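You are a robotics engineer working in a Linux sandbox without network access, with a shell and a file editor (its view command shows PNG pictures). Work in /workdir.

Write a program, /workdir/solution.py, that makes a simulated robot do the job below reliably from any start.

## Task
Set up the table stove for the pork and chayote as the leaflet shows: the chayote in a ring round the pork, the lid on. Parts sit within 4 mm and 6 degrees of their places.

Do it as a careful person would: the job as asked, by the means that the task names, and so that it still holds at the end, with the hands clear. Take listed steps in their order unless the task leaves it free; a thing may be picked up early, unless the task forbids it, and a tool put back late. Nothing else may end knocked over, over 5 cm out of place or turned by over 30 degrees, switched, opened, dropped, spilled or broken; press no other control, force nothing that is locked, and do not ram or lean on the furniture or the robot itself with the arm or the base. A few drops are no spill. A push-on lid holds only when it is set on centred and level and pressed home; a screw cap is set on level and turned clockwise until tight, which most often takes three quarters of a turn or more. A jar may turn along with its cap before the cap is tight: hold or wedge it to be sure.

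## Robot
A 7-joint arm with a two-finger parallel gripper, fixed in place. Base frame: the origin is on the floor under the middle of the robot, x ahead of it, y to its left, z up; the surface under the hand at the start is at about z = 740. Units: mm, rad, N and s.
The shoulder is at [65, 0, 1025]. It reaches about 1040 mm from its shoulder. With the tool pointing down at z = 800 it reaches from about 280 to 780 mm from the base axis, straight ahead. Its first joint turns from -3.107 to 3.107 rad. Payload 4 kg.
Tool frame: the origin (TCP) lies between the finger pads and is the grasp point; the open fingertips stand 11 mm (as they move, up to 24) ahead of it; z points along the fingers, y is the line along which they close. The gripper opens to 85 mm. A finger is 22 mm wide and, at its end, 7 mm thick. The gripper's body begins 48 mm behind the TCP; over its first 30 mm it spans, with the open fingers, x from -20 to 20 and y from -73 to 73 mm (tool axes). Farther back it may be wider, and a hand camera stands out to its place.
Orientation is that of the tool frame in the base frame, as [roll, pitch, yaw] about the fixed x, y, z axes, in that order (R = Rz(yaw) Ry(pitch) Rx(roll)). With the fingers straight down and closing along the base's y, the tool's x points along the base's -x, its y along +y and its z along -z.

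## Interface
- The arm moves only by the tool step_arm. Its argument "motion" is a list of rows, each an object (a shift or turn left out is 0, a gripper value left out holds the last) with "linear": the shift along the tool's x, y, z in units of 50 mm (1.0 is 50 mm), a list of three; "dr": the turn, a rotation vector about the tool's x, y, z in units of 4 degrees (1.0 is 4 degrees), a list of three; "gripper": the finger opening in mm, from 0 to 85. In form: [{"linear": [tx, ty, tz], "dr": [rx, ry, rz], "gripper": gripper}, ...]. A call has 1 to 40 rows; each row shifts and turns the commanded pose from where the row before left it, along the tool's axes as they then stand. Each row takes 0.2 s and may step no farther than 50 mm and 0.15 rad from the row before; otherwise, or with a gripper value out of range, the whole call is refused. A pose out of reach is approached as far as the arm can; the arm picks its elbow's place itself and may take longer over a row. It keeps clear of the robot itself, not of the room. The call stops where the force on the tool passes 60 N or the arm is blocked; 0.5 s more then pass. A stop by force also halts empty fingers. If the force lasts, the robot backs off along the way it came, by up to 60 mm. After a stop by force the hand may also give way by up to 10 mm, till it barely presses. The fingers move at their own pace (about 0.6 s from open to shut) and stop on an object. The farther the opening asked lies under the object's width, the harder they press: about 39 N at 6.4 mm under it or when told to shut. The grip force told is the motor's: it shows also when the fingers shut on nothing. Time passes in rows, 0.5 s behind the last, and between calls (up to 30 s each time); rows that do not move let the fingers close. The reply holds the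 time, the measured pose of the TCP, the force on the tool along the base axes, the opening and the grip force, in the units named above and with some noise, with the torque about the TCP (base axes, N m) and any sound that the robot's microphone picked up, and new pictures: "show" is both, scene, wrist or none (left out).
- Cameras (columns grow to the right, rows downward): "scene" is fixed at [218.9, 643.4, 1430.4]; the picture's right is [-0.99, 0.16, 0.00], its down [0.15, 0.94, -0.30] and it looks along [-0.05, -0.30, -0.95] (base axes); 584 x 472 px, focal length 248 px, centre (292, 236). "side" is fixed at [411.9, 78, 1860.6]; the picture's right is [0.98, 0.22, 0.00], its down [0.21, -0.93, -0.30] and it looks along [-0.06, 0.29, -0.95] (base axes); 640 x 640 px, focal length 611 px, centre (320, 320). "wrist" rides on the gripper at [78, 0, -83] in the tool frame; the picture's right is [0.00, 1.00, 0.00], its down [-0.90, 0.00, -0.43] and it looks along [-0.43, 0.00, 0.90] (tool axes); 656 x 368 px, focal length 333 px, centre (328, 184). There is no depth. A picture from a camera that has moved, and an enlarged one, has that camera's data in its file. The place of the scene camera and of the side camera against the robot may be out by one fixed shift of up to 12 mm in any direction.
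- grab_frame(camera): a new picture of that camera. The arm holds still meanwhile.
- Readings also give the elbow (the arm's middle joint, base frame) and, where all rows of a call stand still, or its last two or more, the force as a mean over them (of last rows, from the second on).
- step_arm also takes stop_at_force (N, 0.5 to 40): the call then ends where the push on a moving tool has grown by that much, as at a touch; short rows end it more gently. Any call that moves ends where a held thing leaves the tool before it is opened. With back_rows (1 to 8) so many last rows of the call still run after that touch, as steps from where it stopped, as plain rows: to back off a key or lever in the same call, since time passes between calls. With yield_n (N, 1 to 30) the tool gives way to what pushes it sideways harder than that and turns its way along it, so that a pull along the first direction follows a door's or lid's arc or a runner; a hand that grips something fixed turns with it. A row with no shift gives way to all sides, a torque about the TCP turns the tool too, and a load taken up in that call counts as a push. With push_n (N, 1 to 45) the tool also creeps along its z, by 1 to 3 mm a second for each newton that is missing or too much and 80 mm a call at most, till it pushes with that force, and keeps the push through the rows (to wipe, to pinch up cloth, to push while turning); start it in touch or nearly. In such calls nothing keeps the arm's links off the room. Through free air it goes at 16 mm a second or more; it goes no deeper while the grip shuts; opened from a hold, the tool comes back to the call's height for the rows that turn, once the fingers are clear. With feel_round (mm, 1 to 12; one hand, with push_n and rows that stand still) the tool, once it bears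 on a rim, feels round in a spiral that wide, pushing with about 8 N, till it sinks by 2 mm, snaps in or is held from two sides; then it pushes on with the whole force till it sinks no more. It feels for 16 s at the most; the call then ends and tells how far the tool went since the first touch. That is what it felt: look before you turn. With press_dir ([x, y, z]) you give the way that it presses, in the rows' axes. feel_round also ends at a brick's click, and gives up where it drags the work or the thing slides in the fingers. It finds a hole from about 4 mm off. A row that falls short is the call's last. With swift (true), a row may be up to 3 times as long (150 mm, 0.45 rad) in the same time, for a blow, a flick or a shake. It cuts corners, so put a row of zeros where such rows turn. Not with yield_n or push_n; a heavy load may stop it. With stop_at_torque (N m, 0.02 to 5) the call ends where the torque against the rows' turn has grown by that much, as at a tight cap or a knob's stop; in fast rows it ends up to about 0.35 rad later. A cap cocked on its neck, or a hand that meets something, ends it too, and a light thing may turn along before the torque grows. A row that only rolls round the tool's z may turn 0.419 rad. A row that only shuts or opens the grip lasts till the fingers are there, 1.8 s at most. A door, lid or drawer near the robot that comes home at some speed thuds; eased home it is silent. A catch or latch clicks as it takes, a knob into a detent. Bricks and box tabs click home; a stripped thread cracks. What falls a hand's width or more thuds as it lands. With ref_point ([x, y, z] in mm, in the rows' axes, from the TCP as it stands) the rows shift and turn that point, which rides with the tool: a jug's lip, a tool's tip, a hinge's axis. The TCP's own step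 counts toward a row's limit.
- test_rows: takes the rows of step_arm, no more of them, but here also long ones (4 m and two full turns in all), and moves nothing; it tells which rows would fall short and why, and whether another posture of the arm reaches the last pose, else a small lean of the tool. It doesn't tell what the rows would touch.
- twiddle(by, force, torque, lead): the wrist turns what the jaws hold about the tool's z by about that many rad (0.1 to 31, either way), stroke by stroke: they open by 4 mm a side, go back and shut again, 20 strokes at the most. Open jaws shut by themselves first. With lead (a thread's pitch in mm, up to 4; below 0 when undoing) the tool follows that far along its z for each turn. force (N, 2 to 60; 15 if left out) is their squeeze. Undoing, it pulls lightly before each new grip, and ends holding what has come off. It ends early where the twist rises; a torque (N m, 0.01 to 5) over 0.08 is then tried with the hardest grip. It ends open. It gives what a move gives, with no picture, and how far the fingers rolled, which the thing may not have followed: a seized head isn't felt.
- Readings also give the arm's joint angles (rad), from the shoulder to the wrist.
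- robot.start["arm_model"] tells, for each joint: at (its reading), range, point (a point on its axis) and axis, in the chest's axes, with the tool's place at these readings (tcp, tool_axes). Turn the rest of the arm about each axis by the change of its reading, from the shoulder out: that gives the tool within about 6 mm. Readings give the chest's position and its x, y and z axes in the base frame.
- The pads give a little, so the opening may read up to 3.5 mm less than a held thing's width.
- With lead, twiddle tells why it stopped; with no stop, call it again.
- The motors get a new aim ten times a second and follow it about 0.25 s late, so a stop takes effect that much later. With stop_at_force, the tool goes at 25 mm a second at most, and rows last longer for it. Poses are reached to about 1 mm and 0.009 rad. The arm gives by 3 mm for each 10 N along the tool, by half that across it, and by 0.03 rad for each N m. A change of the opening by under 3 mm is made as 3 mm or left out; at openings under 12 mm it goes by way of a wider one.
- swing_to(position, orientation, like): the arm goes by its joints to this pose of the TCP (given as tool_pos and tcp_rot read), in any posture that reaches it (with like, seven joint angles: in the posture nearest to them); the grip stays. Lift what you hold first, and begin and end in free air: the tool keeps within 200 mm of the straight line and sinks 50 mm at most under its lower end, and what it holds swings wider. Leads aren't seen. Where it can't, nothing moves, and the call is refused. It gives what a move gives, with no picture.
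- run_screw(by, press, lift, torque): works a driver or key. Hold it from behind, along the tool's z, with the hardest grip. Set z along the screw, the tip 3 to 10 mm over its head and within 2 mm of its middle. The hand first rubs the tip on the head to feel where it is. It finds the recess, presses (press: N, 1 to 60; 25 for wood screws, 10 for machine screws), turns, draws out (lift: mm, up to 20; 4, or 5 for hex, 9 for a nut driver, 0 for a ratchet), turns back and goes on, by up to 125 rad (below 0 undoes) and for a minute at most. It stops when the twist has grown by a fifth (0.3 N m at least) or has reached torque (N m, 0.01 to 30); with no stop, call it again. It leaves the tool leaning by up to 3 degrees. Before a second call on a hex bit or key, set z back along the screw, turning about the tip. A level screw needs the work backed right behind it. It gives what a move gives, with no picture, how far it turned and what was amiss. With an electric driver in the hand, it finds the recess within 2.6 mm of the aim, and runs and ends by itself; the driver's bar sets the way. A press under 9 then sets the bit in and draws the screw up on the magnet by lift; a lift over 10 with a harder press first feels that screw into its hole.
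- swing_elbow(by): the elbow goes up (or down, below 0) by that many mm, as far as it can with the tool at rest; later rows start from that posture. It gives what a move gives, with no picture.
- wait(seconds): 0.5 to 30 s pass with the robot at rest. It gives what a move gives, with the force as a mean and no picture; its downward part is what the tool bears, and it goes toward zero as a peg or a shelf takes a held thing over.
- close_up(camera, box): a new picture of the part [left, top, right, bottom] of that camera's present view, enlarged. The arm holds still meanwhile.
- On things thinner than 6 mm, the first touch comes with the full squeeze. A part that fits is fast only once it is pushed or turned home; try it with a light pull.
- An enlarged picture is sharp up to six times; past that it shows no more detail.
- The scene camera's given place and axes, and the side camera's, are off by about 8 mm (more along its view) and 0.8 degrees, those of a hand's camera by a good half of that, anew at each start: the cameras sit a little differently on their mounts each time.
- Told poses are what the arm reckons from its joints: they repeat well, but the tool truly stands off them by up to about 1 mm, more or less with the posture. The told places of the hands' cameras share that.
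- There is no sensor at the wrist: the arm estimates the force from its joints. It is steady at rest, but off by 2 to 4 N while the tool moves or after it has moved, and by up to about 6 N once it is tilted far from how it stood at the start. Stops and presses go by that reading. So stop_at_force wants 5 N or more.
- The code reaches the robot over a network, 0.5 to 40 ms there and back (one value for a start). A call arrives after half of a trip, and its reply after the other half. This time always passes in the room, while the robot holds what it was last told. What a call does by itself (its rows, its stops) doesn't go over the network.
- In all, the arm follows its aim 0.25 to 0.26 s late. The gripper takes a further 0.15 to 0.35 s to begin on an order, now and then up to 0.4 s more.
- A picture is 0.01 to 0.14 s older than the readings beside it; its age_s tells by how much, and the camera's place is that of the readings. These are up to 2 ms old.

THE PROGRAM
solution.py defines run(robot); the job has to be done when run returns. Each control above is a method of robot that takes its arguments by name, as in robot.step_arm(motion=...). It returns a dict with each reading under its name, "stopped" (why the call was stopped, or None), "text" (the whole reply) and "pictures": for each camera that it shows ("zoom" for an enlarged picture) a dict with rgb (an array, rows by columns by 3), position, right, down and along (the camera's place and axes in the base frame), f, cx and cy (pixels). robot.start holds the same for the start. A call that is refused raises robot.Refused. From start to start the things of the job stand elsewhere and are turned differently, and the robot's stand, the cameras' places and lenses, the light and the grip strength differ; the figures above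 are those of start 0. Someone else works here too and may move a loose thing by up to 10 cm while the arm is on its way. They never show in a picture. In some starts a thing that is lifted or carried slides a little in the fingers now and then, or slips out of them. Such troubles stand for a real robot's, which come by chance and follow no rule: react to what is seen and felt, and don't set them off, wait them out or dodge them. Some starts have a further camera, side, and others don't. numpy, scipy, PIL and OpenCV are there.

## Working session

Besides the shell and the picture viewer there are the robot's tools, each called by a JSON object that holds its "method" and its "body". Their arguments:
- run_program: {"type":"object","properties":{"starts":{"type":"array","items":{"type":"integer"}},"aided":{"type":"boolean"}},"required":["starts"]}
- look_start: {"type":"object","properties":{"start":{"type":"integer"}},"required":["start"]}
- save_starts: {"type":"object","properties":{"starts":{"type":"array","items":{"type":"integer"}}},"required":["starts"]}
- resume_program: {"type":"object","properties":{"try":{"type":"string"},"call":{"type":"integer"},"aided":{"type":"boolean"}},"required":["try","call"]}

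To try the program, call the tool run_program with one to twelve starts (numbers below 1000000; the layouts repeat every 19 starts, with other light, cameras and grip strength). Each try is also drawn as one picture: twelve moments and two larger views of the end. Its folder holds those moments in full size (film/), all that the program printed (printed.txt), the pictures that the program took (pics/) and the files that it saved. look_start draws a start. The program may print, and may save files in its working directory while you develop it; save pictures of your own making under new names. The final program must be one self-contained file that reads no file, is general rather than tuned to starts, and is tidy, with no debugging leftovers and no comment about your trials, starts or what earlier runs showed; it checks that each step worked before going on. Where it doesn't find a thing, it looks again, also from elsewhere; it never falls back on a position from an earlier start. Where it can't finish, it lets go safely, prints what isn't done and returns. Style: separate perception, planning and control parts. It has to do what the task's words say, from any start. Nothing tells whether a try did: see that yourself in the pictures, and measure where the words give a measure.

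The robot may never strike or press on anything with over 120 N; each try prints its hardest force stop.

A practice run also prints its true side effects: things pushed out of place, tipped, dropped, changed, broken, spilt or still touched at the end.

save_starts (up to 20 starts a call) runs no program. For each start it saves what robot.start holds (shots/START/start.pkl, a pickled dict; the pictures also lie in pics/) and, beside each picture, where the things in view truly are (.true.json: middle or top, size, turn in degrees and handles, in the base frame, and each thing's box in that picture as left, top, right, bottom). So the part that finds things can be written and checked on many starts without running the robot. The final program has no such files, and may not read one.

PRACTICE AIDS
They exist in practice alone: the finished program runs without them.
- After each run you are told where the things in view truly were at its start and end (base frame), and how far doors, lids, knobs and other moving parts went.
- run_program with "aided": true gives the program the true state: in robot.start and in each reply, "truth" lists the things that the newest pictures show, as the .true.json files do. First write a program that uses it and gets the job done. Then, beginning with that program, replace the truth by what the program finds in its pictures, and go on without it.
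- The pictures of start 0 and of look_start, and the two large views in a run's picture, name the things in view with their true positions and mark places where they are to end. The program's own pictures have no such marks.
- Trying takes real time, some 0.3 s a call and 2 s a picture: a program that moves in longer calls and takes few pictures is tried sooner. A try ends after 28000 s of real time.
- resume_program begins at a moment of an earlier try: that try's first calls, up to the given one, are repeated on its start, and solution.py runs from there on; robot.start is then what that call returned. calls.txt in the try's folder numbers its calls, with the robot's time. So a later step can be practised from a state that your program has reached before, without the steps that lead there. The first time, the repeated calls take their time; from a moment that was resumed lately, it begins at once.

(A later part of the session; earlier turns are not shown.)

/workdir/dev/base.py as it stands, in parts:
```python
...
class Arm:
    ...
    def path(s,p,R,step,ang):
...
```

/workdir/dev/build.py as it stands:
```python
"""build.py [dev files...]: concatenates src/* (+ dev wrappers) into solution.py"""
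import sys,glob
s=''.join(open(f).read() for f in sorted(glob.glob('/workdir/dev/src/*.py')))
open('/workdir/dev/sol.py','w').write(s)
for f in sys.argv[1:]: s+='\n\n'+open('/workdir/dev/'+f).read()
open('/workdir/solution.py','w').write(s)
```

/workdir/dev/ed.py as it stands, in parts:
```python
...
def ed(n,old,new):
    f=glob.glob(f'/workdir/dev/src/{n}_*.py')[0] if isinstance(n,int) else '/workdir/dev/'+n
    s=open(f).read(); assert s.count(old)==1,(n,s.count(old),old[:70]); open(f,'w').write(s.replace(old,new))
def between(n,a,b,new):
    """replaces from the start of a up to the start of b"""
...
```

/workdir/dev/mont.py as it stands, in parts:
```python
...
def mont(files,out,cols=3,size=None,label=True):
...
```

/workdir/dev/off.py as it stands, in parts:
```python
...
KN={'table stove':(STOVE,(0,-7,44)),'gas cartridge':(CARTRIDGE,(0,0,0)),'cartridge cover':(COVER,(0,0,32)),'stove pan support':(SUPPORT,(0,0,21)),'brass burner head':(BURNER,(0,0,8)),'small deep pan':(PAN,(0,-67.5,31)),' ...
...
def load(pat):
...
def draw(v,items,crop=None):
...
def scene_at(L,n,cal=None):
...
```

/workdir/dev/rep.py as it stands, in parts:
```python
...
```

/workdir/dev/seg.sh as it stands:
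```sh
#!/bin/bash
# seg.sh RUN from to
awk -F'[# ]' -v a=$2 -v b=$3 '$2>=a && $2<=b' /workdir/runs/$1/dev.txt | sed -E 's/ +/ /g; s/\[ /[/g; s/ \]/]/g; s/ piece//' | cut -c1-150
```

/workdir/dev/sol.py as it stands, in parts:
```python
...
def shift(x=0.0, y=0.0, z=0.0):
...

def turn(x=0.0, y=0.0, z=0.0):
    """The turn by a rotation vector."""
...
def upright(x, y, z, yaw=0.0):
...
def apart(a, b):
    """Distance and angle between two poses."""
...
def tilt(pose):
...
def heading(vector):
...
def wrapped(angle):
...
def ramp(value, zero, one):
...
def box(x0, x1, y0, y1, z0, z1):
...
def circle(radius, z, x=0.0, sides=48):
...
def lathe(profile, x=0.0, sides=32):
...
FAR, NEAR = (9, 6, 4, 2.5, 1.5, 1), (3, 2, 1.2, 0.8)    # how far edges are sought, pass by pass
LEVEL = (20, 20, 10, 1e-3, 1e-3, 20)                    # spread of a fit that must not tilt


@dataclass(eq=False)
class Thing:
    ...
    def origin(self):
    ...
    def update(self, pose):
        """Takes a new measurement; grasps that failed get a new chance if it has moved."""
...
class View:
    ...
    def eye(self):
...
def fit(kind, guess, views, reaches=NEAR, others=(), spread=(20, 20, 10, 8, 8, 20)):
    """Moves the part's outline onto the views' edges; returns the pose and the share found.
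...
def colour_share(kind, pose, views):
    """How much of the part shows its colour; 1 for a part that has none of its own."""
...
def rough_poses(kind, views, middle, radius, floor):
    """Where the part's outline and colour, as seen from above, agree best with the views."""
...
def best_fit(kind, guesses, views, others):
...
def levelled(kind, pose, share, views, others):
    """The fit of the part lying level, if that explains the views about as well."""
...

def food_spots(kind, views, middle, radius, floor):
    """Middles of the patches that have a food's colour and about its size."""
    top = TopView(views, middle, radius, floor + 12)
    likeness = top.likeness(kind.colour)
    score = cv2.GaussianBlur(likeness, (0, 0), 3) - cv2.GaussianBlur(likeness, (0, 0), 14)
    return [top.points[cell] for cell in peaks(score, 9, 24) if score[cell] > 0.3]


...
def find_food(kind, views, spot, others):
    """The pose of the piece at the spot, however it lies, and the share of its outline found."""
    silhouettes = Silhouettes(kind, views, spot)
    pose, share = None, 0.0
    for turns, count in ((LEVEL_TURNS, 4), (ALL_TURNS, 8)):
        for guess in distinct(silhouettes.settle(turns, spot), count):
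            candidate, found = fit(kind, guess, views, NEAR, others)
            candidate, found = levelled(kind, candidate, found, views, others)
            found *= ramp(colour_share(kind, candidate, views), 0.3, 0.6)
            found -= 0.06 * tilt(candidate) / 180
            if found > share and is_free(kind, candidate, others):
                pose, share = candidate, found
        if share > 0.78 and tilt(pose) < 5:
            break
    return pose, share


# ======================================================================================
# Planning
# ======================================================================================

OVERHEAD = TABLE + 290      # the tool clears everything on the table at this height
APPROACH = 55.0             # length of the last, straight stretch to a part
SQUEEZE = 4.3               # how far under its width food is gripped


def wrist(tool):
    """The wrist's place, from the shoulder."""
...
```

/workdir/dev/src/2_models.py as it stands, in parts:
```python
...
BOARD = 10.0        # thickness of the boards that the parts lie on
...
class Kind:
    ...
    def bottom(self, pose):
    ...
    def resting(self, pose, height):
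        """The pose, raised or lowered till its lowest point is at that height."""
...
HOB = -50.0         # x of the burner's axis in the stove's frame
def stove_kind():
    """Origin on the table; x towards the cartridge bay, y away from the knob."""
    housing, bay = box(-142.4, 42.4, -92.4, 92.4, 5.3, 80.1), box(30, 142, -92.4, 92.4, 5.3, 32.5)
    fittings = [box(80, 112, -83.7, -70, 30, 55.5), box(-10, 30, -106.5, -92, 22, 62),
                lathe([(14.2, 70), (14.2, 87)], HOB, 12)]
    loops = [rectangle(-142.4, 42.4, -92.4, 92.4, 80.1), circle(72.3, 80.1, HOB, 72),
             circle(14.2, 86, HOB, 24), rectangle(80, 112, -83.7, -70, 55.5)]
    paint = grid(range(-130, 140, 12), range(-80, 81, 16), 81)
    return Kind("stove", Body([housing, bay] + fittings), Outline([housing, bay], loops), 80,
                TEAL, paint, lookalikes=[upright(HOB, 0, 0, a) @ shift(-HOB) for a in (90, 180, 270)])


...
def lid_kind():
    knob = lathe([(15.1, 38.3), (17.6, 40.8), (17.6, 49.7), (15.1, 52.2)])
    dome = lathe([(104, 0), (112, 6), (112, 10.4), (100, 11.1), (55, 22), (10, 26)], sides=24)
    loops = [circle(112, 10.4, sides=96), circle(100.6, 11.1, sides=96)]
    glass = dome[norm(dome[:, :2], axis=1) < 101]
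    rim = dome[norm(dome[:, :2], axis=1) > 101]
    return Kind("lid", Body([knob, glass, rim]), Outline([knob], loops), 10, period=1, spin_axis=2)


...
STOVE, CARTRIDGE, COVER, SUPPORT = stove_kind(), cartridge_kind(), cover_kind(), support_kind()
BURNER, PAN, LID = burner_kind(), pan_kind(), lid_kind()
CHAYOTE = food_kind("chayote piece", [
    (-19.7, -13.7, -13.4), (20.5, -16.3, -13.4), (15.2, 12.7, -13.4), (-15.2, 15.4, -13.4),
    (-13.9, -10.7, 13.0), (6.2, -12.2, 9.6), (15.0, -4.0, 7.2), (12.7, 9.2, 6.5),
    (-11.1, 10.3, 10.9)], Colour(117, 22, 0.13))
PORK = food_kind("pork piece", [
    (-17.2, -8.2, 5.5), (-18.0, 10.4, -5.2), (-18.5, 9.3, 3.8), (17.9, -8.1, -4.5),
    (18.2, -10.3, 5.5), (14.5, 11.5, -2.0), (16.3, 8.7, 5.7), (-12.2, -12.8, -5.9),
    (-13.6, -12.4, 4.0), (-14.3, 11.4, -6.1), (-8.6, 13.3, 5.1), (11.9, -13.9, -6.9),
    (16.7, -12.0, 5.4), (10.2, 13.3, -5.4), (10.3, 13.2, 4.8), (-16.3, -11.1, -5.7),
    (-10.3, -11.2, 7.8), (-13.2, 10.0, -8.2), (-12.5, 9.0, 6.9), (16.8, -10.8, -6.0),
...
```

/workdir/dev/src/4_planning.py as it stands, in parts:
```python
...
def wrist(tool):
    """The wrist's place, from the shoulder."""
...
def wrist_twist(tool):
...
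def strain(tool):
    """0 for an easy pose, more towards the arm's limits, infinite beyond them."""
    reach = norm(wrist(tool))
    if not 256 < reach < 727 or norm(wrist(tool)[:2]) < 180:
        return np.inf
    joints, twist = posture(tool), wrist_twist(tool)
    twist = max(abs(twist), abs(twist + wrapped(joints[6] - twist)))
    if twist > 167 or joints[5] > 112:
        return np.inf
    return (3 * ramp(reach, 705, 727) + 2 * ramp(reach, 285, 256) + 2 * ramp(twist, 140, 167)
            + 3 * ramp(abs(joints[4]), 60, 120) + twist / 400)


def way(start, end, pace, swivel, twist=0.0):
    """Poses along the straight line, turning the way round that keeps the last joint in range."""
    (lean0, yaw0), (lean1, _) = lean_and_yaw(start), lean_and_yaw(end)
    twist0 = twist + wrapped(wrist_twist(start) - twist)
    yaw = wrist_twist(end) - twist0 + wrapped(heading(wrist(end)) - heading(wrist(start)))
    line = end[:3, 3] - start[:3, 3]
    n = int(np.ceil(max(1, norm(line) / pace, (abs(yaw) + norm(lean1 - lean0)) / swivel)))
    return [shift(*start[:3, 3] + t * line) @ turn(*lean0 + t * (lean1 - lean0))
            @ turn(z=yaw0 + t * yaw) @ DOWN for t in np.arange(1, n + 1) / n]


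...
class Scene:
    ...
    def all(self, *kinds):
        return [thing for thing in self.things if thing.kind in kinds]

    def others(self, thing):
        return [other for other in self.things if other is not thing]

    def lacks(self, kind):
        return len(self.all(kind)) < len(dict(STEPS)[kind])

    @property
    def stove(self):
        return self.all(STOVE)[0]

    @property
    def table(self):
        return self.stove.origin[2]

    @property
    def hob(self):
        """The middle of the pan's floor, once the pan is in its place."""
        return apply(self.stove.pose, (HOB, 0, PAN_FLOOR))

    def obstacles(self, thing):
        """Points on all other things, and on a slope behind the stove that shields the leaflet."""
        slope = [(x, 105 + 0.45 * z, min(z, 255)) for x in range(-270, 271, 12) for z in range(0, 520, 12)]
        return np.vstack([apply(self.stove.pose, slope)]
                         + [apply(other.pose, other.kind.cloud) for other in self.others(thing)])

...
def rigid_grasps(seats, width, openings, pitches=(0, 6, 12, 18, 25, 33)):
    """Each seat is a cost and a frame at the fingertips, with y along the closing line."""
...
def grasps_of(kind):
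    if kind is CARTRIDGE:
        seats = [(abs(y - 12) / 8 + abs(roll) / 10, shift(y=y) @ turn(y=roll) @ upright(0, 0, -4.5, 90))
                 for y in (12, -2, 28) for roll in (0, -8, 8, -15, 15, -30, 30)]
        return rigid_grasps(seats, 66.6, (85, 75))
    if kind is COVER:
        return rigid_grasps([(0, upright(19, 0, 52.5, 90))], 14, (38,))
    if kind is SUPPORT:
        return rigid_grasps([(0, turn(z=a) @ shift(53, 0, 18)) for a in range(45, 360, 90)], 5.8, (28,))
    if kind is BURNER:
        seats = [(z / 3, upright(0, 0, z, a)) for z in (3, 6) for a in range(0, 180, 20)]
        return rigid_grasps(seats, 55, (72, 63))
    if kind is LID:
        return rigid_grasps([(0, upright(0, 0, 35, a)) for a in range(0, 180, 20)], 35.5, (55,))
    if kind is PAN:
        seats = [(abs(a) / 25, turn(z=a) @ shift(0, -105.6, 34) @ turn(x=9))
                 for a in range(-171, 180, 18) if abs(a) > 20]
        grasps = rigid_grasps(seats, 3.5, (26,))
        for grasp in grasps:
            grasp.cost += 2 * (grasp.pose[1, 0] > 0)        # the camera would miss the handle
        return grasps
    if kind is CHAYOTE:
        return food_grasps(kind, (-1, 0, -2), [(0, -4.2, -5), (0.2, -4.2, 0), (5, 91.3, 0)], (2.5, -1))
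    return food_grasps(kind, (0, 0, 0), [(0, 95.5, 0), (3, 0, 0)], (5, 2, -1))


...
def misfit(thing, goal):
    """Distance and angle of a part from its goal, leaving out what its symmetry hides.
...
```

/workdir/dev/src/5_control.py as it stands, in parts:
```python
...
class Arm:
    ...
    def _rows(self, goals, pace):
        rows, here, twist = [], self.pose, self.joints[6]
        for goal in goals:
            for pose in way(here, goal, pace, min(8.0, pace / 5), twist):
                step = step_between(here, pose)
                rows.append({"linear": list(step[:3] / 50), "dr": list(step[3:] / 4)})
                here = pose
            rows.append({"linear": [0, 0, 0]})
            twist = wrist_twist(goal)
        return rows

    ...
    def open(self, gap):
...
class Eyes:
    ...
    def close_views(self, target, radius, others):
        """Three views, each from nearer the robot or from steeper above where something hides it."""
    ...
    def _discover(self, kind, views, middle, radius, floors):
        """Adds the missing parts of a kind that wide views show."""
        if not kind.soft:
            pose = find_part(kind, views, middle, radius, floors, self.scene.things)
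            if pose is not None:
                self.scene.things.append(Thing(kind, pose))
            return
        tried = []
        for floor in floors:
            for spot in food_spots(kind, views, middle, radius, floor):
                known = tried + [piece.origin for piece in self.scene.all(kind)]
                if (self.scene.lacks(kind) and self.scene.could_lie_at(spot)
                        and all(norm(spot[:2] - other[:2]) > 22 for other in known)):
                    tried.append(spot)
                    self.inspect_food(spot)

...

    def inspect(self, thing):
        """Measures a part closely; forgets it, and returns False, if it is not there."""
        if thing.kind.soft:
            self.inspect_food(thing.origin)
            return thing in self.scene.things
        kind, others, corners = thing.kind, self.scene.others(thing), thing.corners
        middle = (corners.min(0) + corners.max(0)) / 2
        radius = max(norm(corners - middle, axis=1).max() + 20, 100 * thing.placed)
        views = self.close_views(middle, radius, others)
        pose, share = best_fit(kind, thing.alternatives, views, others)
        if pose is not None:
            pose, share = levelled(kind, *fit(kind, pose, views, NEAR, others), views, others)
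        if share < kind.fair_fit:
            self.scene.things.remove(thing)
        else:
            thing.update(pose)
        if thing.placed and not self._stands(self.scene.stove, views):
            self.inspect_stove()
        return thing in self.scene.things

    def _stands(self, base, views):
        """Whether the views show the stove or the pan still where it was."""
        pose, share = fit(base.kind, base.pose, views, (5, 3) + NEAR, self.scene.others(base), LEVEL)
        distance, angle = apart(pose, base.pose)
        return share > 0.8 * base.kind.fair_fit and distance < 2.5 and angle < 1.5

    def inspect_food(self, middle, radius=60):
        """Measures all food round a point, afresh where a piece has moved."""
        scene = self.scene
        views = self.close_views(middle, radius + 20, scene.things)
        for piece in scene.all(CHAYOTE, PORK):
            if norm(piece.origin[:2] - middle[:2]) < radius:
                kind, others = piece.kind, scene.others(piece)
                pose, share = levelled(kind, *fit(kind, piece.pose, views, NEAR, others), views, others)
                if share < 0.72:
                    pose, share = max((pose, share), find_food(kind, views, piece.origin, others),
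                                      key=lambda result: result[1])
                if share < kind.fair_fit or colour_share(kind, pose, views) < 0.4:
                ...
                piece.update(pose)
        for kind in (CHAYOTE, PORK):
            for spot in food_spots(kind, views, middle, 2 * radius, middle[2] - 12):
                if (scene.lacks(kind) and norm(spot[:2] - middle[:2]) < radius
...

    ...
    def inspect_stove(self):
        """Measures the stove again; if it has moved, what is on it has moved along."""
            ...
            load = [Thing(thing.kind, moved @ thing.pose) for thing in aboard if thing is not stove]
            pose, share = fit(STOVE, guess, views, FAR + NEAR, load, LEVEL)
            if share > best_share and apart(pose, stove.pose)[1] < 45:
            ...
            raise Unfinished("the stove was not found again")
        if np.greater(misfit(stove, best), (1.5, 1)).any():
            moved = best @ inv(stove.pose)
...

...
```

View /tmp/a.png

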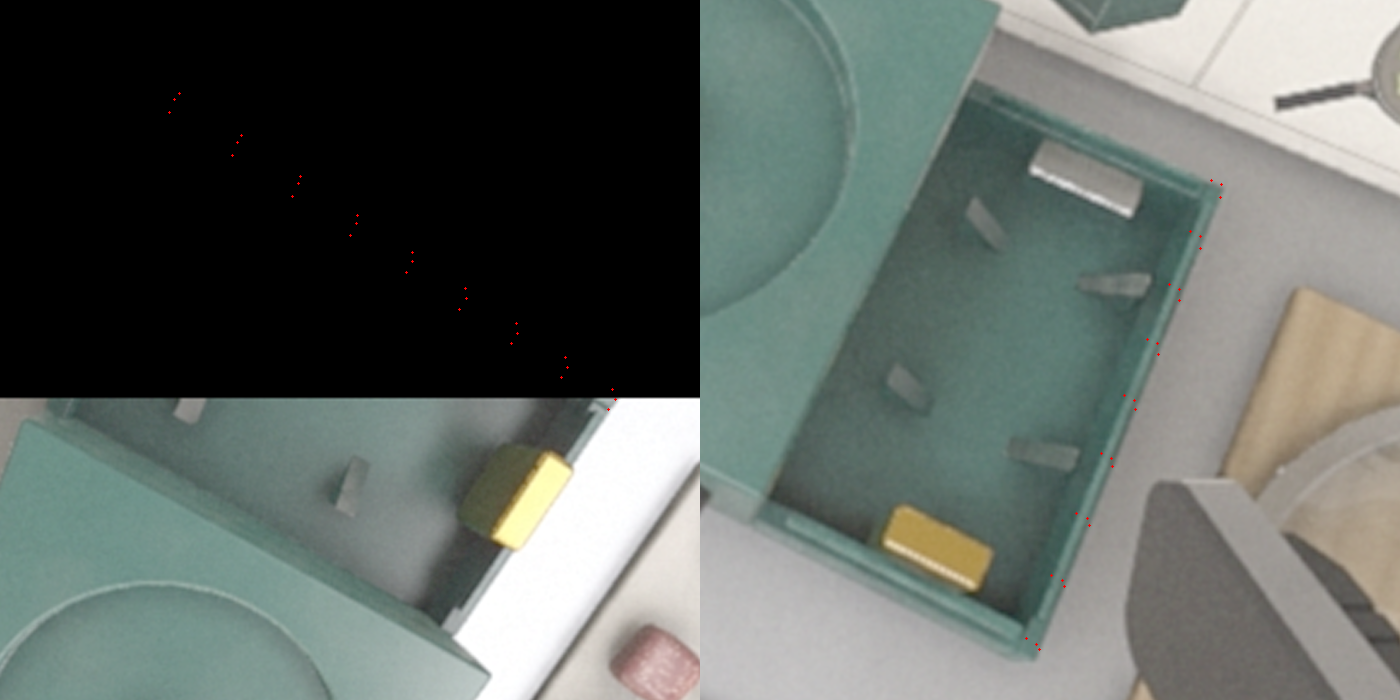

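```bash
cd /workdir/dev; cat > /tmp/e.py <<'E'
import sys; sys.path.insert(0,'/workdir/dev')
from ed import *
# lip, lid hull
ed(2,'''                lathe([(14.2, 70), (14.2, 87)], HOB, 12)]''','''                box(135, 138.5, -88, 88, 32, 40), lathe([(14.2, 70), (14.2, 87)], HOB, 12)]''')
between(2,'    dome = lathe','    return Kind("lid"','''    glass = lathe([(100, 6), (100, 11.1), (55, 22), (10, 26)], sides=24)
    rim = lathe([(104, 0), (112, 6), (112, 10.4)], sides=24)
    loops = [circle(112, 10.4, sides=96), circle(100.6, 11.1, sides=96)]
''')
between(4,'        seats = [(abs(y - 12)','        return rigid_grasps(seats, 66.6','''        seats = [(abs(y - 12) / 8 + abs(roll) / 10, shift(y=y) @ turn(y=roll) @ upright(0, 0, -2.5, 90))
                 for y in (12, -2, 28) for roll in (0, -3, 3, -8, 8, -15, 15, -30, 30)]
''')
# twist
ed(4,'''    if twist > 167 or joints[5] > 112:''','''    if twist > 167 + 20 * ramp(reach, 720, 620) or joints[5] > 112:''')
ed(4,'''2 * ramp(twist, 140, 167)''','''4 * ramp(twist, 140, 185)''')
ed(4,'''    yaw = wrist_twist(end) - twist0 + wrapped(heading(wrist(end)) - heading(wrist(start)))
''','''    yaw = wrist_twist(end) - twist0
    yaw = wrapped(yaw) if abs(wrapped(yaw)) < 25 and abs(twist0 + wrapped(yaw)) < 192 else yaw
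    yaw += wrapped(heading(wrist(end)) - heading(wrist(start)))
''')
ed(5,'''                here = pose
            rows.append({"linear": [0, 0, 0]})
            twist = wrist_twist(goal)
''','''                here, twist = pose, twist + wrapped(wrist_twist(pose) - twist)
            rows.append({"linear": [0, 0, 0]})
''')
# fixed height fits, stove check first
ed(3,'''LEVEL = (20, 20, 10, 1e-3, 1e-3, 20)                    # spread of a fit that must not tilt
''','''LEVEL = (20, 20, 10, 1e-3, 1e-3, 20)                    # spread of a fit that must not tilt
SLIDE = (20, 20, 1e-3, 1e-3, 1e-3, 20)                  # and of one that keeps its height, too
''')
between(5,'    def inspect(self, thing):','    def inspect_food','''    def inspect(self, thing):
        """Measures a part closely; forgets it, and returns False, if it is not there."""
        if thing.kind.soft:
            self.inspect_food(thing.origin)
            return thing in self.scene.things
        others = self.scene.others(thing)
        for _ in range(3):
            middle = thing.middle
            radius = max(norm(thing.corners - middle, axis=1).max() + 20, 100 * thing.placed)
            views = self.close_views(middle, radius, others)
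            if thing.placed and not self._stands(self.scene.stove, views):
                self.inspect_stove()
            pose = measure_part(thing, views, others)
            if pose is None:
                break
            thing.update(pose)
            if norm(thing.middle - middle) < 25:
                return True
        self.scene.things.remove(thing)
        return False

    def _slack(self, base):
        """The least shift of the stove or the pan that stands out of the noise."""
        covers = (PAN, LID) if base.kind is STOVE else (LID,)
        return 3.5 if any(thing.placed for thing in self.scene.all(*covers)) else 1.5

    def _stands(self, base, views):
        """Whether the views show the stove or the pan still where it was."""
        pose, share = fit(base.kind, base.pose, views, (5, 3) + NEAR, self.scene.others(base), SLIDE)
        distance, angle = apart(pose, base.pose)
        return share > 0.7 * base.kind.fair_fit and max(distance, 1.6 * angle) < self._slack(base) + 1

''')
ed(5,'''            pose, share = fit(STOVE, guess, views, FAR + NEAR, load, LEVEL)''','''            guess = upright(*guess[:2, 3], self.scene.table, heading(guess[:, 0]))
            pose, share = fit(STOVE, guess, views, FAR + NEAR, load, SLIDE)''')
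ed(5,'''        if np.greater(misfit(stove, best), (1.5, 1)).any():''','''        distance, angle = apart(best, stove.pose)
        if max(distance, 1.6 * angle) > self._slack(stove):''')
ed(3,'''    @property
    def alternatives(self):''','''    @property
    def middle(self):
        corners = self.corners
        return (corners.min(0) + corners.max(0)) / 2

    @property
    def alternatives(self):''')
ed(3,'''def food_spots(''','''def measure_part(thing, views, others):
    """The pose of a rigid part by close views of where it was, or None."""
    kind = thing.kind
    radius = norm(kind.body.corners, axis=1).max() + 50
    fresh = rough_poses(kind, views, thing.origin, radius, kind.bottom(thing.pose))[:1]
    guesses = thing.alternatives + [pose for pose in fresh if norm(pose[:2, 3] - thing.origin[:2]) < 40]
    pose, _ = best_fit(kind, guesses, views, others)
    if pose is None:
        return None
    pose, share = levelled(kind, *fit(kind, pose, views, NEAR, others), views, others)
    return pose if share > kind.fair_fit else None


def food_spots(''')
ed(3,'''        if share > 0.78 and tilt(pose) < 5:
            break
    return pose, share
''','''        if share > 0.78 and tilt(pose) < 5:
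            break
    return pose, share


def measure_food(piece, views, others):
    """The pose of a piece by close views, or None; it is sought afresh if it fits badly."""
    kind = piece.kind
    pose, share = levelled(kind, *fit(kind, piece.pose, views, NEAR, others), views, others)
    if share < 0.72:
        fresh, fresh_share = find_food(kind, views, piece.origin, others)
        if fresh_share > (share + 0.1 * piece.placed if share > kind.fair_fit else share):
            pose, share = fresh, fresh_share
    return pose if share > kind.fair_fit and colour_share(kind, pose, views) > 0.4 else None
''')
between(5,'''                kind, others = piece.kind, scene.others(piece)''','        for kind in (CHAYOTE, PORK):\n            for spot','''                pose = measure_food(piece, views, scene.others(piece))
                if pose is None:
                    scene.things.remove(piece)
                else:
                    piece.update(scene.grounded(piece.kind, pose))
''')
ed(5,'''                        scene.things.append(Thing(kind, pose))
        return views''','''                        scene.things.append(Thing(kind, scene.grounded(kind, pose)))
        return views''')
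ed(4,'''    def obstacles(self, thing):''','''    def grounded(self, kind, pose):
        """The pose of level food, set onto the board or the pan's floor if it is about there."""
        for floor in (self.table + BOARD, self.hob[2]):
            if tilt(pose) < 1 and abs(kind.bottom(pose) - floor) < 3.5:
                return kind.resting(pose, floor - 0.4)
        return pose

    def obstacles(self, thing):''')
E
python /tmp/e.py; python build.py logwrap.py trace.py; python why.py | head -3
cat > t3.py <<'E'
from off import *
import json
from collections import defaultdict
Z=defaultdict(list)
for f in glob.glob('/workdir/shots/*/pics/*side.true.json')+glob.glob('/workdir/shots/*/pics/*scene.true.json'):
    d=json.load(open(f)); d=d if isinstance(d,list) else d.get('things')
    for t in d:
        if t['name'] in KN and KN[t['name']][0].soft and t['tilt']<1: Z[t['name']].append(round(t['centre'][2]+KN[t['name']][0].bottom(np.eye(4)),1))
for k,v in Z.items(): print(k,np.unique(v,return_counts=True))
L,V,cal=load('016_start8'); tr=[e['truth'] for e in L if e.get('truth')][-1]
print([(t['name'][:4],round(t['centre'][2]+KN[t['name']][0].bottom(np.eye(4)),1)) for t in tr if t['name'] in KN and KN[t['name']][0].soft])
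E
python t3.py
```

```text
cartridge cover [ 337.  -448.4  749.3] y28.9 t5.7 14 {'strain': 8, 'ok': 12, 'p_strain': 2}
[556.6 -44.6 775.3] y-91.8 t0.0
[(179, 554), (6, 519)]
raw chayote piece (array([750.6]), array([288]))
pork collar piece (array([750.8]), array([68]))
[('raw ', np.float64(857.6)), ('raw ', np.float64(857.6)), ('raw ', np.float64(857.6)), ('raw ', np.float64(857.6)), ('raw ', np.float64(857.6)), ('raw ', np.float64(857.6)), ('raw ', np.float64(857.6)), ('raw ', np.float64(857.6)), ('pork', np.float64(857.8)), ('pork', np.float64(857.8))]
```

```bash
cd /workdir/dev; python -c "
from ed import *
ed(4,'kind.resting(pose, floor - 0.4)','kind.resting(pose, floor)')"; python build.py logwrap.py trace.py
```

```text
(no output)
```

{"method": "run_program", "body": {"starts": [5,7,10,2,34,35], "aided": true}}

```text
start 5: the program ran to its end; ended at 771 s after 428 calls; force stops 0; side effects: none; picture: runs/017_start5/film.png
truly, at the start (base frame, mm): table stove middle [317.0, 553.0, 784.0], turned -42.0 degrees; gas cartridge middle [174.0, 714.0, 783.0], turned -48.0 degrees; cartridge cover middle [554.0, 64.0, 782.0], turned -53.0 degrees; stove pan support middle [374.0, 158.0, 771.0], turned -10.0 degrees; brass burner head middle [673.0, 153.0, 756.0], turned 112.0 degrees; small deep pan middle [-10.0, 768.0, 781.0], turned -45.0 degrees; raw chayote piece middle [105.0, 498.0, 764.0], turned 45.0 degrees; raw chayote piece middle [60.0, 452.0, 764.0], turned 53.0 degrees; raw chayote piece middle [140.0, 463.0, 764.0], turned 37.0 degrees; raw chayote piece middle [94.0, 418.0, 764.0], turned 45.0 degrees; raw chayote piece middle [174.0, 429.0, 764.0], turned 53.0 degrees; raw chayote piece middle [129.0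, 383.0, 764.0], turned 37.0 degrees; raw chayote piece middle [209.0, 394.0, 764.0], turned 45.0 degrees; raw chayote piece middle [163.0, 349.0, 764.0], turned 53.0 degrees; pork collar piece middle [322.0, 343.0, 753.0], turned 134.0 degrees; pork collar piece middle [274.0, 312.0, 759.0], turned -116.0 degrees
truly, at the end (base frame, mm): table stove middle [317.0, 553.0, 784.0], turned -42.0 degrees; gas cartridge middle [174.0, 714.0, 783.0], turned -48.0 degrees; cartridge cover middle [554.0, 64.0, 782.0], turned -53.0 degrees; stove pan support middle [374.0, 158.0, 771.0], turned -10.0 degrees; brass burner head middle [673.0, 153.0, 756.0], turned 112.0 degrees; small deep pan middle [-10.0, 768.0, 781.0], turned -45.0 degrees; raw chayote piece middle [105.0, 498.0, 764.0], turned 45.0 degrees; raw chayote piece middle [60.0, 452.0, 764.0], turned 53.0 degrees; raw chayote piece middle [140.0, 463.0, 764.0], turned 37.0 degrees; raw chayote piece middle [94.0, 418.0, 764.0], turned 45.0 degrees; raw chayote piece middle [174.0, 429.0, 764.0], turned 53.0 degrees; raw chayote piece middle [129.0, 383.0, 764.0], turned 37.0 degrees; raw chayote piece middle [209.0, 394.0, 764.0], turned 45.0 degrees; raw chayote piece middle [163.0, 349.0, 764.0], turned 53.0 degrees; pork collar piece middle [322.0, 343.0, 753.0], turned 134.0 degrees; pork collar piece middle [274.0, 312.0, 759.0], turned -116.0 degrees

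start 7: the program ran to its end; ended at 1236 s after 636 calls; force stops 0; side effects: none; picture: runs/017_start7/film.png
truly, at the start (base frame, mm): table stove middle [457.0, 526.0, 784.0], turned -50.0 degrees; gas cartridge middle [136.0, 578.0, 783.0], turned -44.0 degrees; cartridge cover middle [673.0, 4.0, 780.0], turned -143.0 degrees; stove pan support middle [504.0, 163.0, 771.0], turned -53.0 degrees; brass burner head middle [820.0, 163.0, 758.0], turned 158.0 degrees; small deep pan middle [111.0, 767.0, 781.0], turned -44.0 degrees; raw chayote piece middle [247.0, 498.0, 764.0], turned 45.0 degrees; raw chayote piece middle [201.0, 452.0, 764.0], turned 53.0 degrees; raw chayote piece middle [281.0, 463.0, 764.0], turned 37.0 degrees; raw chayote piece middle [236.0, 418.0, 764.0], turned 45.0 degrees; raw chayote piece middle [315.0, 429.0, 764.0], turned 53.0 degrees; raw chayote piece middle [270.0, 383.0, 764.0], turned 37.0 degrees; raw chayote piece middle [350.0, 394.0, 764.0], turned 45.0 degrees; raw chayote piece middle [355.0, 255.0, 764.0], turned 0.0 degrees; pork collar piece middle [385.0, 359.0, 759.0], turned 37.0 degrees; pork collar piece middle [297.0, 298.0, 754.0], turned 134.0 degrees
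truly, at the end (base frame, mm): table stove middle [454.0, 526.0, 784.0], turned -51.0 degrees; gas cartridge middle [520.0, 457.0, 785.0], turned -51.0 degrees; cartridge cover middle [518.0, 458.0, 806.0], turned -51.0 degrees; stove pan support middle [429.0, 570.0, 831.0], turned 38.0 degrees; brass burner head middle [429.0, 570.0, 828.0], turned -163.0 degrees; small deep pan middle [362.0, 584.0, 883.0], turned -101.0 degrees; raw chayote piece middle [361.0, 577.0, 871.0], turned -96.0 degrees; raw chayote piece middle [436.0, 636.0, 871.0], turned 172.0 degrees; raw chayote piece middle [472.0, 517.0, 871.0], turned 39.0 degrees; raw chayote piece middle [496.0, 562.0, 871.0], turned 81.0 degrees; raw chayote piece middle [375.0, 528.0, 871.0], turned -51.0 degrees; raw chayote piece middle [387.0, 623.0, 871.0], turned -143.0 degrees; raw chayote piece middle [422.0, 503.0, 871.0], turned -6.0 degrees; raw chayote piece middle [480.0, 613.0, 871.0], turned 125.0 degrees; pork collar piece middle [450.0, 587.0, 866.0], turned 128.0 degrees; pork collar piece middle [433.0, 545.0, 866.0], turned 10.0 degrees

start 10: the program ran to its end; ended at 1257 s after 642 calls; force stops 0; side effects: none; picture: runs/017_start10/film.png
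truly, at the start (base frame, mm): table stove middle [341.0, 505.0, 784.0], turned -37.0 degrees; gas cartridge middle [22.0, 538.0, 783.0], turned -45.0 degrees; cartridge cover middle [562.0, 40.0, 782.0], turned -43.0 degrees; stove pan support middle [382.0, 123.0, 771.0], turned 139.0 degrees; brass burner head middle [717.0, 142.0, 758.0], turned 26.0 degrees; small deep pan middle [-1.0, 727.0, 781.0], turned -45.0 degrees; raw chayote piece middle [142.0, 475.0, 764.0], turned 153.0 degrees; raw chayote piece middle [95.0, 417.0, 764.0], turned 53.0 degrees; raw chayote piece middle [175.0, 428.0, 764.0], turned 37.0 degrees; raw chayote piece middle [130.0, 383.0, 764.0], turned 45.0 degrees; raw chayote piece middle [209.0, 393.0, 764.0], turned 53.0 degrees; raw chayote piece middle [164.0, 348.0, 764.0], turned 37.0 degrees; raw chayote piece middle [244.0, 359.0, 764.0], turned 45.0 degrees; raw chayote piece middle [199.0, 313.0, 764.0], turned 53.0 degrees; pork collar piece middle [278.0, 324.0, 759.0], turned 37.0 degrees; pork collar piece middle [209.0, 240.0, 753.0], turned 138.0 degrees
truly, at the end (base frame, mm): table stove middle [341.0, 505.0, 784.0], turned -37.0 degrees; gas cartridge middle [421.0, 453.0, 785.0], turned -37.0 degrees; cartridge cover middle [419.0, 454.0, 806.0], turned -37.0 degrees; stove pan support middle [306.0, 542.0, 831.0], turned -127.0 degrees; brass burner head middle [306.0, 542.0, 828.0], turned 93.0 degrees; small deep pan middle [237.0, 538.0, 883.0], turned -87.0 degrees; raw chayote piece middle [263.0, 487.0, 871.0], turned -37.0 degrees; raw chayote piece middle [345.0, 597.0, 871.0], turned 143.0 degrees; raw chayote piece middle [251.0, 582.0, 871.0], turned -127.0 degrees; raw chayote piece middle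 [295.0, 609.0, 871.0], turned -173.0 degrees; raw chayote piece middle [314.0, 477.0, 871.0], turned 7.0 degrees; raw chayote piece middle [371.0, 551.0, 871.0], turned 96.0 degrees; raw chayote piece middle [238.0, 533.0, 871.0], turned -84.0 degrees; raw chayote piece middle [358.0, 502.0, 871.0], turned 52.0 degrees; pork collar piece middle [321.0, 564.0, 866.0], turned 143.0 degrees; pork collar piece middle [315.0, 519.0, 866.0], turned 21.0 degrees

start 2: the program ran to its end; ended at 1342 s after 715 calls; force stops 0; side effects: none; picture: runs/017_start2/film.png
truly, at the start (base frame, mm): table stove middle [434.0, 568.0, 784.0], turned -42.0 degrees; gas cartridge middle [90.0, 608.0, 783.0], turned -44.0 degrees; cartridge cover middle [709.0, 124.0, 782.0], turned -45.0 degrees; stove pan support middle [434.0, 216.0, 771.0], turned -45.0 degrees; brass burner head middle [809.0, 286.0, 758.0], turned -32.0 degrees; small deep pan middle [66.0, 797.0, 781.0], turned -44.0 degrees; raw chayote piece middle [211.0, 533.0, 764.0], turned 45.0 degrees; raw chayote piece middle [315.0, 276.0, 761.0], turned -16.0 degrees; raw chayote piece middle [246.0, 499.0, 764.0], turned 37.0 degrees; raw chayote piece middle [200.0, 453.0, 764.0], turned 45.0 degrees; raw chayote piece middle [167.0, 498.0, 764.0], turned -34.0 degrees; raw chayote piece middle [235.0, 419.0, 764.0], turned 37.0 degrees; raw chayote piece middle [351.0, 461.0, 760.0], turned -134.0 degrees; raw chayote piece middle [269.0, 384.0, 764.0], turned 53.0 degrees; pork collar piece middle [349.0, 394.0, 759.0], turned 37.0 degrees; pork collar piece middle [304.0, 349.0, 759.0], turned 45.0 degrees
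truly, at the end (base frame, mm): table stove middle [434.0, 568.0, 784.0], turned -42.0 degrees; gas cartridge middle [510.0, 510.0, 785.0], turned -42.0 degrees; cartridge cover middle [509.0, 510.0, 806.0], turned -42.0 degrees; stove pan support middle [402.0, 607.0, 831.0], turned 48.0 degrees; brass burner head middle [402.0, 607.0, 828.0], turned -1.0 degrees; small deep pan middle [334.0, 610.0, 883.0], turned -92.0 degrees; raw chayote piece middle [405.0, 539.0, 871.0], turned 3.0 degrees; raw chayote piece middle [357.0, 558.0, 871.0], turned -42.0 degrees; raw chayote piece middle [334.0, 604.0, 871.0], turned -87.0 degrees; raw chayote piece middle [469.0, 610.0, 871.0], turned 91.0 degrees; raw chayote piece middle [398.0, 676.0, 871.0], turned -177.0 degrees; raw chayote piece middle [353.0, 651.0, 871.0], turned -134.0 degrees; raw chayote piece middle [447.0, 658.0, 871.0], turned 140.0 degrees; raw chayote piece middle [452.0, 563.0, 871.0], turned 47.0 degrees; pork collar piece middle [410.0, 581.0, 866.0], turned 17.0 degrees; pork collar piece middle [419.0, 627.0, 866.0], turned 138.0 degrees

start 34: the program ran to its end; ended at 1148 s after 561 calls; force stops 0; side effects: none; picture: runs/017_start34/film.png
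truly, at the start (base frame, mm): table stove middle [553.0, 51.0, 784.0], turned -92.0 degrees; gas cartridge middle [350.0, 312.0, 783.0], turned -92.0 degrees; cartridge cover middle [336.0, -451.0, 780.0], turned 29.0 degrees; stove pan support middle [361.0, -215.0, 771.0], turned -90.0 degrees; brass burner head middle [480.0, -428.0, 758.0], turned 172.0 degrees; small deep pan middle [584.0, 469.0, 781.0], turned 173.0 degrees; raw chayote piece middle [376.0, 178.0, 764.0], turned 0.0 degrees; raw chayote piece middle [312.0, 178.0, 764.0], turned 8.0 degrees; raw chayote piece middle [376.0, 129.0, 764.0], turned -8.0 degrees; raw chayote piece middle [246.0, -93.0, 753.0], turned -94.0 degrees; raw chayote piece middle [376.0, 80.0, 764.0], turned 8.0 degrees; raw chayote piece middle [304.0, 104.0, 764.0], turned 112.0 degrees; raw chayote piece middle [376.0, 31.0, 764.0], turned 0.0 degrees; raw chayote piece middle [265.0, 35.0, 759.0], turned -83.0 degrees; pork collar piece middle [376.0, -18.0, 759.0], turned -8.0 degrees; pork collar piece middle [312.0, -18.0, 759.0], turned 0.0 degrees
truly, at the end (base frame, mm): table stove middle [553.0, 51.0, 784.0], turned -92.0 degrees; gas cartridge middle [557.0, -45.0, 785.0], turned -92.0 degrees; cartridge cover middle [558.0, -43.0, 806.0], turned -91.0 degrees; stove pan support middle [563.0, 101.0, 831.0], turned -2.0 degrees; brass burner head middle [562.0, 100.0, 828.0], turned -144.0 degrees; small deep pan middle [521.0, 154.0, 883.0], turned -142.0 degrees; raw chayote piece middle [565.0, 167.0, 871.0], turned 177.0 degrees; raw chayote piece middle [611.0, 147.0, 871.0], turned 132.0 degrees; raw chayote piece middle [560.0, 33.0, 871.0], turned -1.0 degrees; raw chayote piece middle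 [246.0, -93.0, 753.0], turned -94.0 degrees; raw chayote piece middle [515.0, 151.0, 871.0], turned -136.0 degrees; raw chayote piece middle [608.0, 53.0, 871.0], turned 43.0 degrees; raw chayote piece middle [631.0, 100.0, 871.0], turned 88.0 degrees; raw chayote piece middle [511.0, 53.0, 871.0], turned -49.0 degrees; pork collar piece middle [376.0, -18.0, 759.0], turned -8.0 degrees; pork collar piece middle [312.0, -18.0, 759.0], turned 0.0 degrees

start 35: the program ran to its end; ended at 525 s after 292 calls; force stops 0; side effects: none; picture: runs/017_start35/film.png
truly, at the start (base frame, mm): table stove middle [571.0, 251.0, 784.0], turned -90.0 degrees; gas cartridge middle [358.0, 524.0, 783.0], turned -91.0 degrees; cartridge cover middle [399.0, -245.0, 782.0], turned -92.0 degrees; stove pan support middle [291.0, -29.0, 771.0], turned -96.0 degrees; brass burner head middle [564.0, -245.0, 758.0], turned -10.0 degrees; small deep pan middle [637.0, 640.0, 781.0], turned 79.0 degrees; raw chayote piece middle [381.0, 374.0, 764.0], turned 3.0 degrees; raw chayote piece middle [318.0, 381.0, 764.0], turned -161.0 degrees; raw chayote piece middle [384.0, 325.0, 764.0], turned -5.0 degrees; raw chayote piece middle [320.0, 322.0, 764.0], turned 3.0 degrees; raw chayote piece middle [386.0, 276.0, 764.0], turned 11.0 degrees; raw chayote piece middle [322.0, 273.0, 764.0], turned -5.0 degrees; raw chayote piece middle [389.0, 228.0, 764.0], turned 3.0 degrees; raw chayote piece middle [332.0, 183.0, 764.0], turned -85.0 degrees; pork collar piece middle [391.0, 179.0, 759.0], turned -5.0 degrees; pork collar piece middle [310.0, 124.0, 759.0], turned 61.0 degrees
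truly, at the end (base frame, mm): table stove middle [571.0, 251.0, 784.0], turned -90.0 degrees; gas cartridge middle [578.0, 155.0, 785.0], turned -89.0 degrees; cartridge cover middle [578.0, 158.0, 806.0], turned -90.0 degrees; stove pan support middle [577.0, 302.0, 831.0], turned 91.0 degrees; brass burner head middle [578.0, 301.0, 828.0], turned 19.0 degrees; small deep pan middle [637.0, 640.0, 781.0], turned 79.0 degrees; raw chayote piece middle [381.0, 374.0, 764.0], turned 3.0 degrees; raw chayote piece middle [318.0, 381.0, 764.0], turned -161.0 degrees; raw chayote piece middle [384.0, 325.0, 764.0], turned -5.0 degrees; raw chayote piece middle [320.0, 322.0, 764.0], turned 3.0 degrees; raw chayote piece middle [386.0, 276.0, 764.0], turned 11.0 degrees; raw chayote piece middle [322.0, 273.0, 764.0], turned -5.0 degrees; raw chayote piece middle [389.0, 228.0, 764.0], turned 3.0 degrees; raw chayote piece middle [332.0, 183.0, 764.0], turned -85.0 degrees; pork collar piece middle [391.0, 179.0, 759.0], turned -5.0 degrees; pork collar piece middle [310.0, 124.0, 759.0], turned 61.0 degrees
```

```bash
cd /workdir/dev; python rep.py 017
```

```text
== 017_start10
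cart:1.4/0.3 cove:0.7/0.5 supp:0.7/0.3 head:1.1/0.0 pan:2.6/0.2 2.0/0.4 chay:2.5/0.7 1.7/1.0 0.6/0.6 2.0/1.0 0.8/0.4 1.8/0.9 0.8/0.8 2.3/0.2 2.4/0.6 pork:1.2/2.3 0.3/0.9 2.1/1.3 lid:0.5/0.0
#122 !! transfer raised Blocked() stopped in row 3: the force on the tool changed by as much as was asked; the commanded pose now 
#631 END t 1256.8 cpu 176 pics 209
== 017_start2
cart:1.8/0.1 cove:0.1/0.1 supp:1.0/0.1 head:0.3/0.0 pan:0.8/0.0 chay:2.7/1.8 0.7/1.9 3.2/1.9 1.0/0.8 3.0/0.4 3.3/1.0 1.3/1.0 1.6/1.1 1.5/0.9 1.2/1.3 3.1/0.4 0.6/0.6 1.8/2.2 pork:1.3/0.3 2.0/2.0 0.4/0.9 lid:0.3/0.0
#195 NOPLAN chayote piece [350.7 460.9 759.7] y-133.4 t17.6 35 3.3s
#218 !! staged True chayote piece [434.1 217. 764.6] y29.6 t0.1
#714 END t 1342.3 cpu 153 pics 244
== 017_start34
cart:0.8/0.2 cove:0.8/0.4 supp:0.9/0.0 head:0.6/0.0 pan:1.5/1.2 chay:1.2/0.4 3.0/1.4 1.5/0.5 2.1/0.2 1.7/1.7 0.7/1.6 0.6/1.0 2.0/2.2
#317 NOPLAN chayote piece [247. -92.4 754.1] y-93.8 t96.4 35 0.0s
#345 NOPLAN chayote piece [247. -92.4 754.1] y-93.8 t96.4 35 0.0s
#374 NOPLAN chayote piece [247. -92.4 754.1] y-93.8 t96.4 35 0.0s
#401 NOPLAN chayote piece [247. -92.4 754.1] y-93.8 t96.4 35 0.0s
#429 NOPLAN chayote piece [247. -92.4 754.1] y-93.8 t96.4 35 0.0s
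#467 NOPLAN chayote piece [246.9 -92.8 754.9] y-93.7 t96.1 35 0.0s
#467 NOPLAN chayote piece [246.9 -92.8 754.9] y-93.7 t96.1 120 0.0s
#474 NOPLAN chayote piece [247.1 -92.3 754.8] y-93.5 t96.3 35 0.0s
#474 NOPLAN chayote piece [247.1 -92.3 754.8] y-93.5 t96.3 120 0.0s
#481 NOPLAN chayote piece [246.8 -92.7 754.5] y-93.7 t96.4 35 0.0s
#481 NOPLAN chayote piece [246.8 -92.7 754.5] y-93.7 t96.4 120 0.0s
#488 NOPLAN chayote piece [246.9 -92.7 754.9] y-93.4 t95.1 35 0.0s
#488 NOPLAN chayote piece [246.9 -92.7 754.9] y-93.4 t95.1 120 0.0s
... 20 more
Not done: chayote piece, pork piece, lid (a chayote piece would not go into its place).
#558 END t 1148.3 cpu 136 pics 202
== 017_start35
cart:0.3/0.3 cove:0.6/0.1 supp:1.0/0.4 head:0.2/0.0
#213 NOPLAN pan [570.8 653.2 750.6] y78.8 t0.0 1 0.3s
#213 NOPLAN pan [570.8 653.2 750.6] y78.8 t0.0 0 0.1s
#219 NOPLAN pan [570.8 653.2 750.5] y78.7 t0.0 1 0.3s
#219 NOPLAN pan [570.8 653.2 750.5] y78.7 t0.0 0 0.1s
#225 NOPLAN pan [570.8 653.1 750.7] y78.8 t0.0 1 0.4s
#225 NOPLAN pan [570.8 653.1 750.7] y78.8 t0.0 0 0.1s
#231 NOPLAN pan [570.7 653.2 750.2] y78.8 t0.0 1 0.3s
#231 NOPLAN pan [570.7 653.2 750.2] y78.8 t0.0 0 0.1s
#237 NOPLAN pan [570.6 653.2 750.5] y78.8 t0.0 1 0.3s
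#237 NOPLAN pan [570.6 653.2 750.5] y78.8 t0.0 0 0.1s
#243 NOPLAN pan [570.7 653.2 750.4] y78.8 t0.0 1 0.3s
#243 NOPLAN pan [570.7 653.2 750.4] y78.8 t0.0 0 0.1s
#249 NOPLAN pan [570.8 653.2 750.2] y78.8 t0.0 1 0.3s
... 15 more
Not done: pan, chayote piece, pork piece, lid (a pan would not go into its place).
#291 END t 524.6 cpu 99 pics 121
== 017_start5

#40 !! search cartridge cover None
#65 !! search lid None
#90 !! search burner head None
#181 !! search pork piece None
#254 !! inspect LOST gas cartridge [40] [173.9 714.4 782.9] y-47.5 t0.7 ERR [-0.1 0.4 -0.1] yaw 0.5 tilt 1/0
#254 !! search gas cartridge [173.9 714.4 782.9]
#266 !! inspect LOST gas cartridge [33] [172.8 713.9 784.2] y-47.9 t0.1 ERR [-1.2 -0.1 1.2] yaw 0.1 tilt 0/0
#266 !! search gas cartridge [172.8 713.9 784.2]
#278 !! inspect LOST gas cartridge [44] [173.2 713.9 784.1] y-48.0 t0.1 ERR [-0.8 -0.1 1.1] yaw -0.0 tilt 0/0
#278 !! search gas cartridge [173.2 713.9 784.1]
#290 !! inspect LOST gas cartridge [45] [173. 714.1 784.4] y-48.0 t0.0 ERR [-1. 0.1 1.4] yaw -0.0 tilt 0/0
#290 !! search gas cartridge [173. 714.1 784.4]
#302 !! inspect LOST gas cartridge [33] [173.1 713.9 784.3] y-47.9 t0.1 ERR [-0.9 -0.1 1.3] yaw 0.1 tilt 0/0
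... 19 more
Not done: gas cartridge, cartridge cover, pan support, burner head, pan, chayote piece, pork piece, lid (a gas cartridge would not
#416 END t 771.1 cpu 195 pics 198
== 017_start7
cart:1.5/0.1 cove:0.9/0.1 supp:0.6/0.3 head:1.0/0.0 pan:1.0/0.0 chay:1.4/2.7 2.2/1.6 0.8/3.1 1.1/2.3 0.2/0.0 0.3/0.7 0.4/1.8 0.7/0.2 pork:0.7/0.7 0.5/0.7 1.8/1.7 lid:1.7/0.5
#170 !! set_down FAILED [ 0.6 -2.5 9.4] 13.9 44.0 [-3.2, -3.0, -0.7]
#177 !! put back
#189 !! stove [460.4 531.7 741.4] y-51.3 t0.0
#635 END t 1235.5 cpu 156 pics 205
```

```bash
cd /workdir/dev; ./seg.sh 017_start5 0 256 | grep -v find_food | head -30;  ./seg.sh 017_start5 0 256 | grep find_food | cut -c1-110| head -16; cat > t3.py <<'E'
from off import *
L,V,cal=load('017_start5'); sc=scene_at(L,250,cal)
vs=[v for v in V if v.tag=='_find_stove'][:3]+[v for v in V if 248<v.n<=254]
mont([draw(v,[(t.kind,t.pose) for t in sc.things]) for v in vs],'/tmp/a.png',2,656)
E
python t3.py
```

```text
#27 find_part stove 0.52 [317.6 552.8 736.5] y-42.3 t1.6 ERR [-4.5 -4.3 -3.4] yaw -0.3 tilt 2/0
#40 fit_camera 1 [-1.4, -4.36, -9.81, 0.07, 0.89, -0.98] [322. 558.1 740.5] y-41.4 t0.0 ERR [0.4 -0.2 0.5] yaw 0.6 tilt 0/0
#40 fit_camera 1 [-1.37, -4.32, -9.82, 0.08, 0.89, -0.98] [322. 558.1 740.5] y-41.4 t0.0 ERR [0.4 -0.2 0.5] yaw 0.6 tilt 0/0
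#40 find_stove 0.78
#40 find_part pan 0.52 [40.5 822.6 749.2] y-45.8 t4.9 ERR [1.7 5.2 -5.4] yaw -0.8 tilt 5/0
#40 find_part cartridge cover 0.36 None 
#40 !! search cartridge cover None
#65 find_part cartridge cover 0.37 None 
#65 find_part lid 0.35 None 
#65 !! search lid None
#90 find_part lid 0.38 [530.4 332.7 753.4] y-0.1 t4.4 
#90 find_part pan support 0.38 [375.6 152.7 753.1] y81.1 t1.9 ERR [1.2 -4.7 3.1] yaw 1.1 tilt 2/0
#90 find_part gas cartridge 0.51 [175.4 716.8 774.5] y-47.2 t1.4 ERR [1.4 2.8 -8.5] yaw 0.8 tilt 1/0
#90 find_part burner head 0.28 None 
#90 !! search burner head None
#115 find_part burner head 0.35 None 
#181 !! search pork None
#248 fit_camera 15 [3.48, -2.4, -9.14, 0.39, -0.09, -0.27] [321.4 558. 741.5] y-42.3 t0.0 ERR [-0.3 -0.2 1.5] yaw -0.3 tilt 0/0
#254 !! inspect LOST gas cartridge [40] [173.9 714.4 782.9] y-47.5 t0.7 ERR [-0.1 0.4 -0.1] yaw 0.5 tilt 1/0
#254 !! search gas cartridge [173.9 714.4 782.9]
#120 find_food chayote 0.71 [161.9 346.2 763.9] y53.5 t0.0 ERR [-1.1 -2.8 -0.1] yaw 0.5 tilt 0/0
#120 find_food chayote 0.72 [125.5 380.8 760.9] y37.8 t0.0 ERR [-3.5 -2.2 -3.1] yaw 0.8 tilt 0/0
#126 find_food chayote 0.66 [207.3 391.4 763.] y45.9 t0.0 ERR [-1.7 -2.6 -1.] yaw 0.9 tilt 0/0
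#126 find_food chayote 0.66 [172. 425.1 762.5] y53.3 t0.0 ERR [-2. -3.9 -1.5] yaw 0.3 tilt 0/0
#131 find_food chayote 0.71 [62.2 450.1 769.1] y54.5 t12.6 ERR [2.2 -1.9 5.1] yaw 1.5 tilt 13/0
#131 find_food chayote 0.65 [96. 416.4 765.3] y46.3 t0.0 ERR [2. -1.6 1.3] yaw 1.3 tilt 0/0
#137 find_food chayote 0.62 [106.7 495.2 767.6] y45.1 t0.0 ERR [1.7 -2.8 3.6] yaw 0.1 tilt 0/0
#137 find_food chayote 0.61 [141.3 461.8 767.6] y37.9 t0.0 ERR [1.3 -1.2 3.6] yaw 0.9 tilt 0/0
#143 find_food pork 0.46 [225.6 226.3 754.5] y144.4 t31.5 ERR [-48.4 -85.7 -4.5] yaw -99.6 tilt 32/0
#149 find_food pork 0.59 [275. 311.1 761.3] y-114.3 t0.0 ERR [1. -0.9 2.3] yaw 1.7 tilt 0/0
#149 find_food pork 0.38 [322.2 342.5 755.8] y134.8 t25.5 ERR [0.2 -0.5 2.8] yaw 0.8 tilt 25/33
#155 find_food pork 0.59 [275.3 310.2 761.6] y-114.7 t0.0 ERR [1.3 -1.8 2.6] yaw 1.3 tilt 0/0
#155 find_food pork 0.42 [322.7 341.7 756.8] y134.9 t35.9 ERR [0.7 -1.3 3.8] yaw 0.9 tilt 36/33
#162 find_food pork 0.32 [968.4 4.6 756.2] y-143.3 t72.0 ERR [646.4 -338.4 3.2] yaw 82.7 tilt 72/33
#168 find_food pork 0.31 [835.2 139.2 751.7] y30.9 t24.3 ERR [513.2 -203.8 -1.3] yaw -103.1 tilt 24/33
#175 find_food pork 0.27 [687. -14.6 756.8] y-50.8 t32.8 ERR [365. -357.6 3.8] yaw 175.2 tilt 33/33
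```

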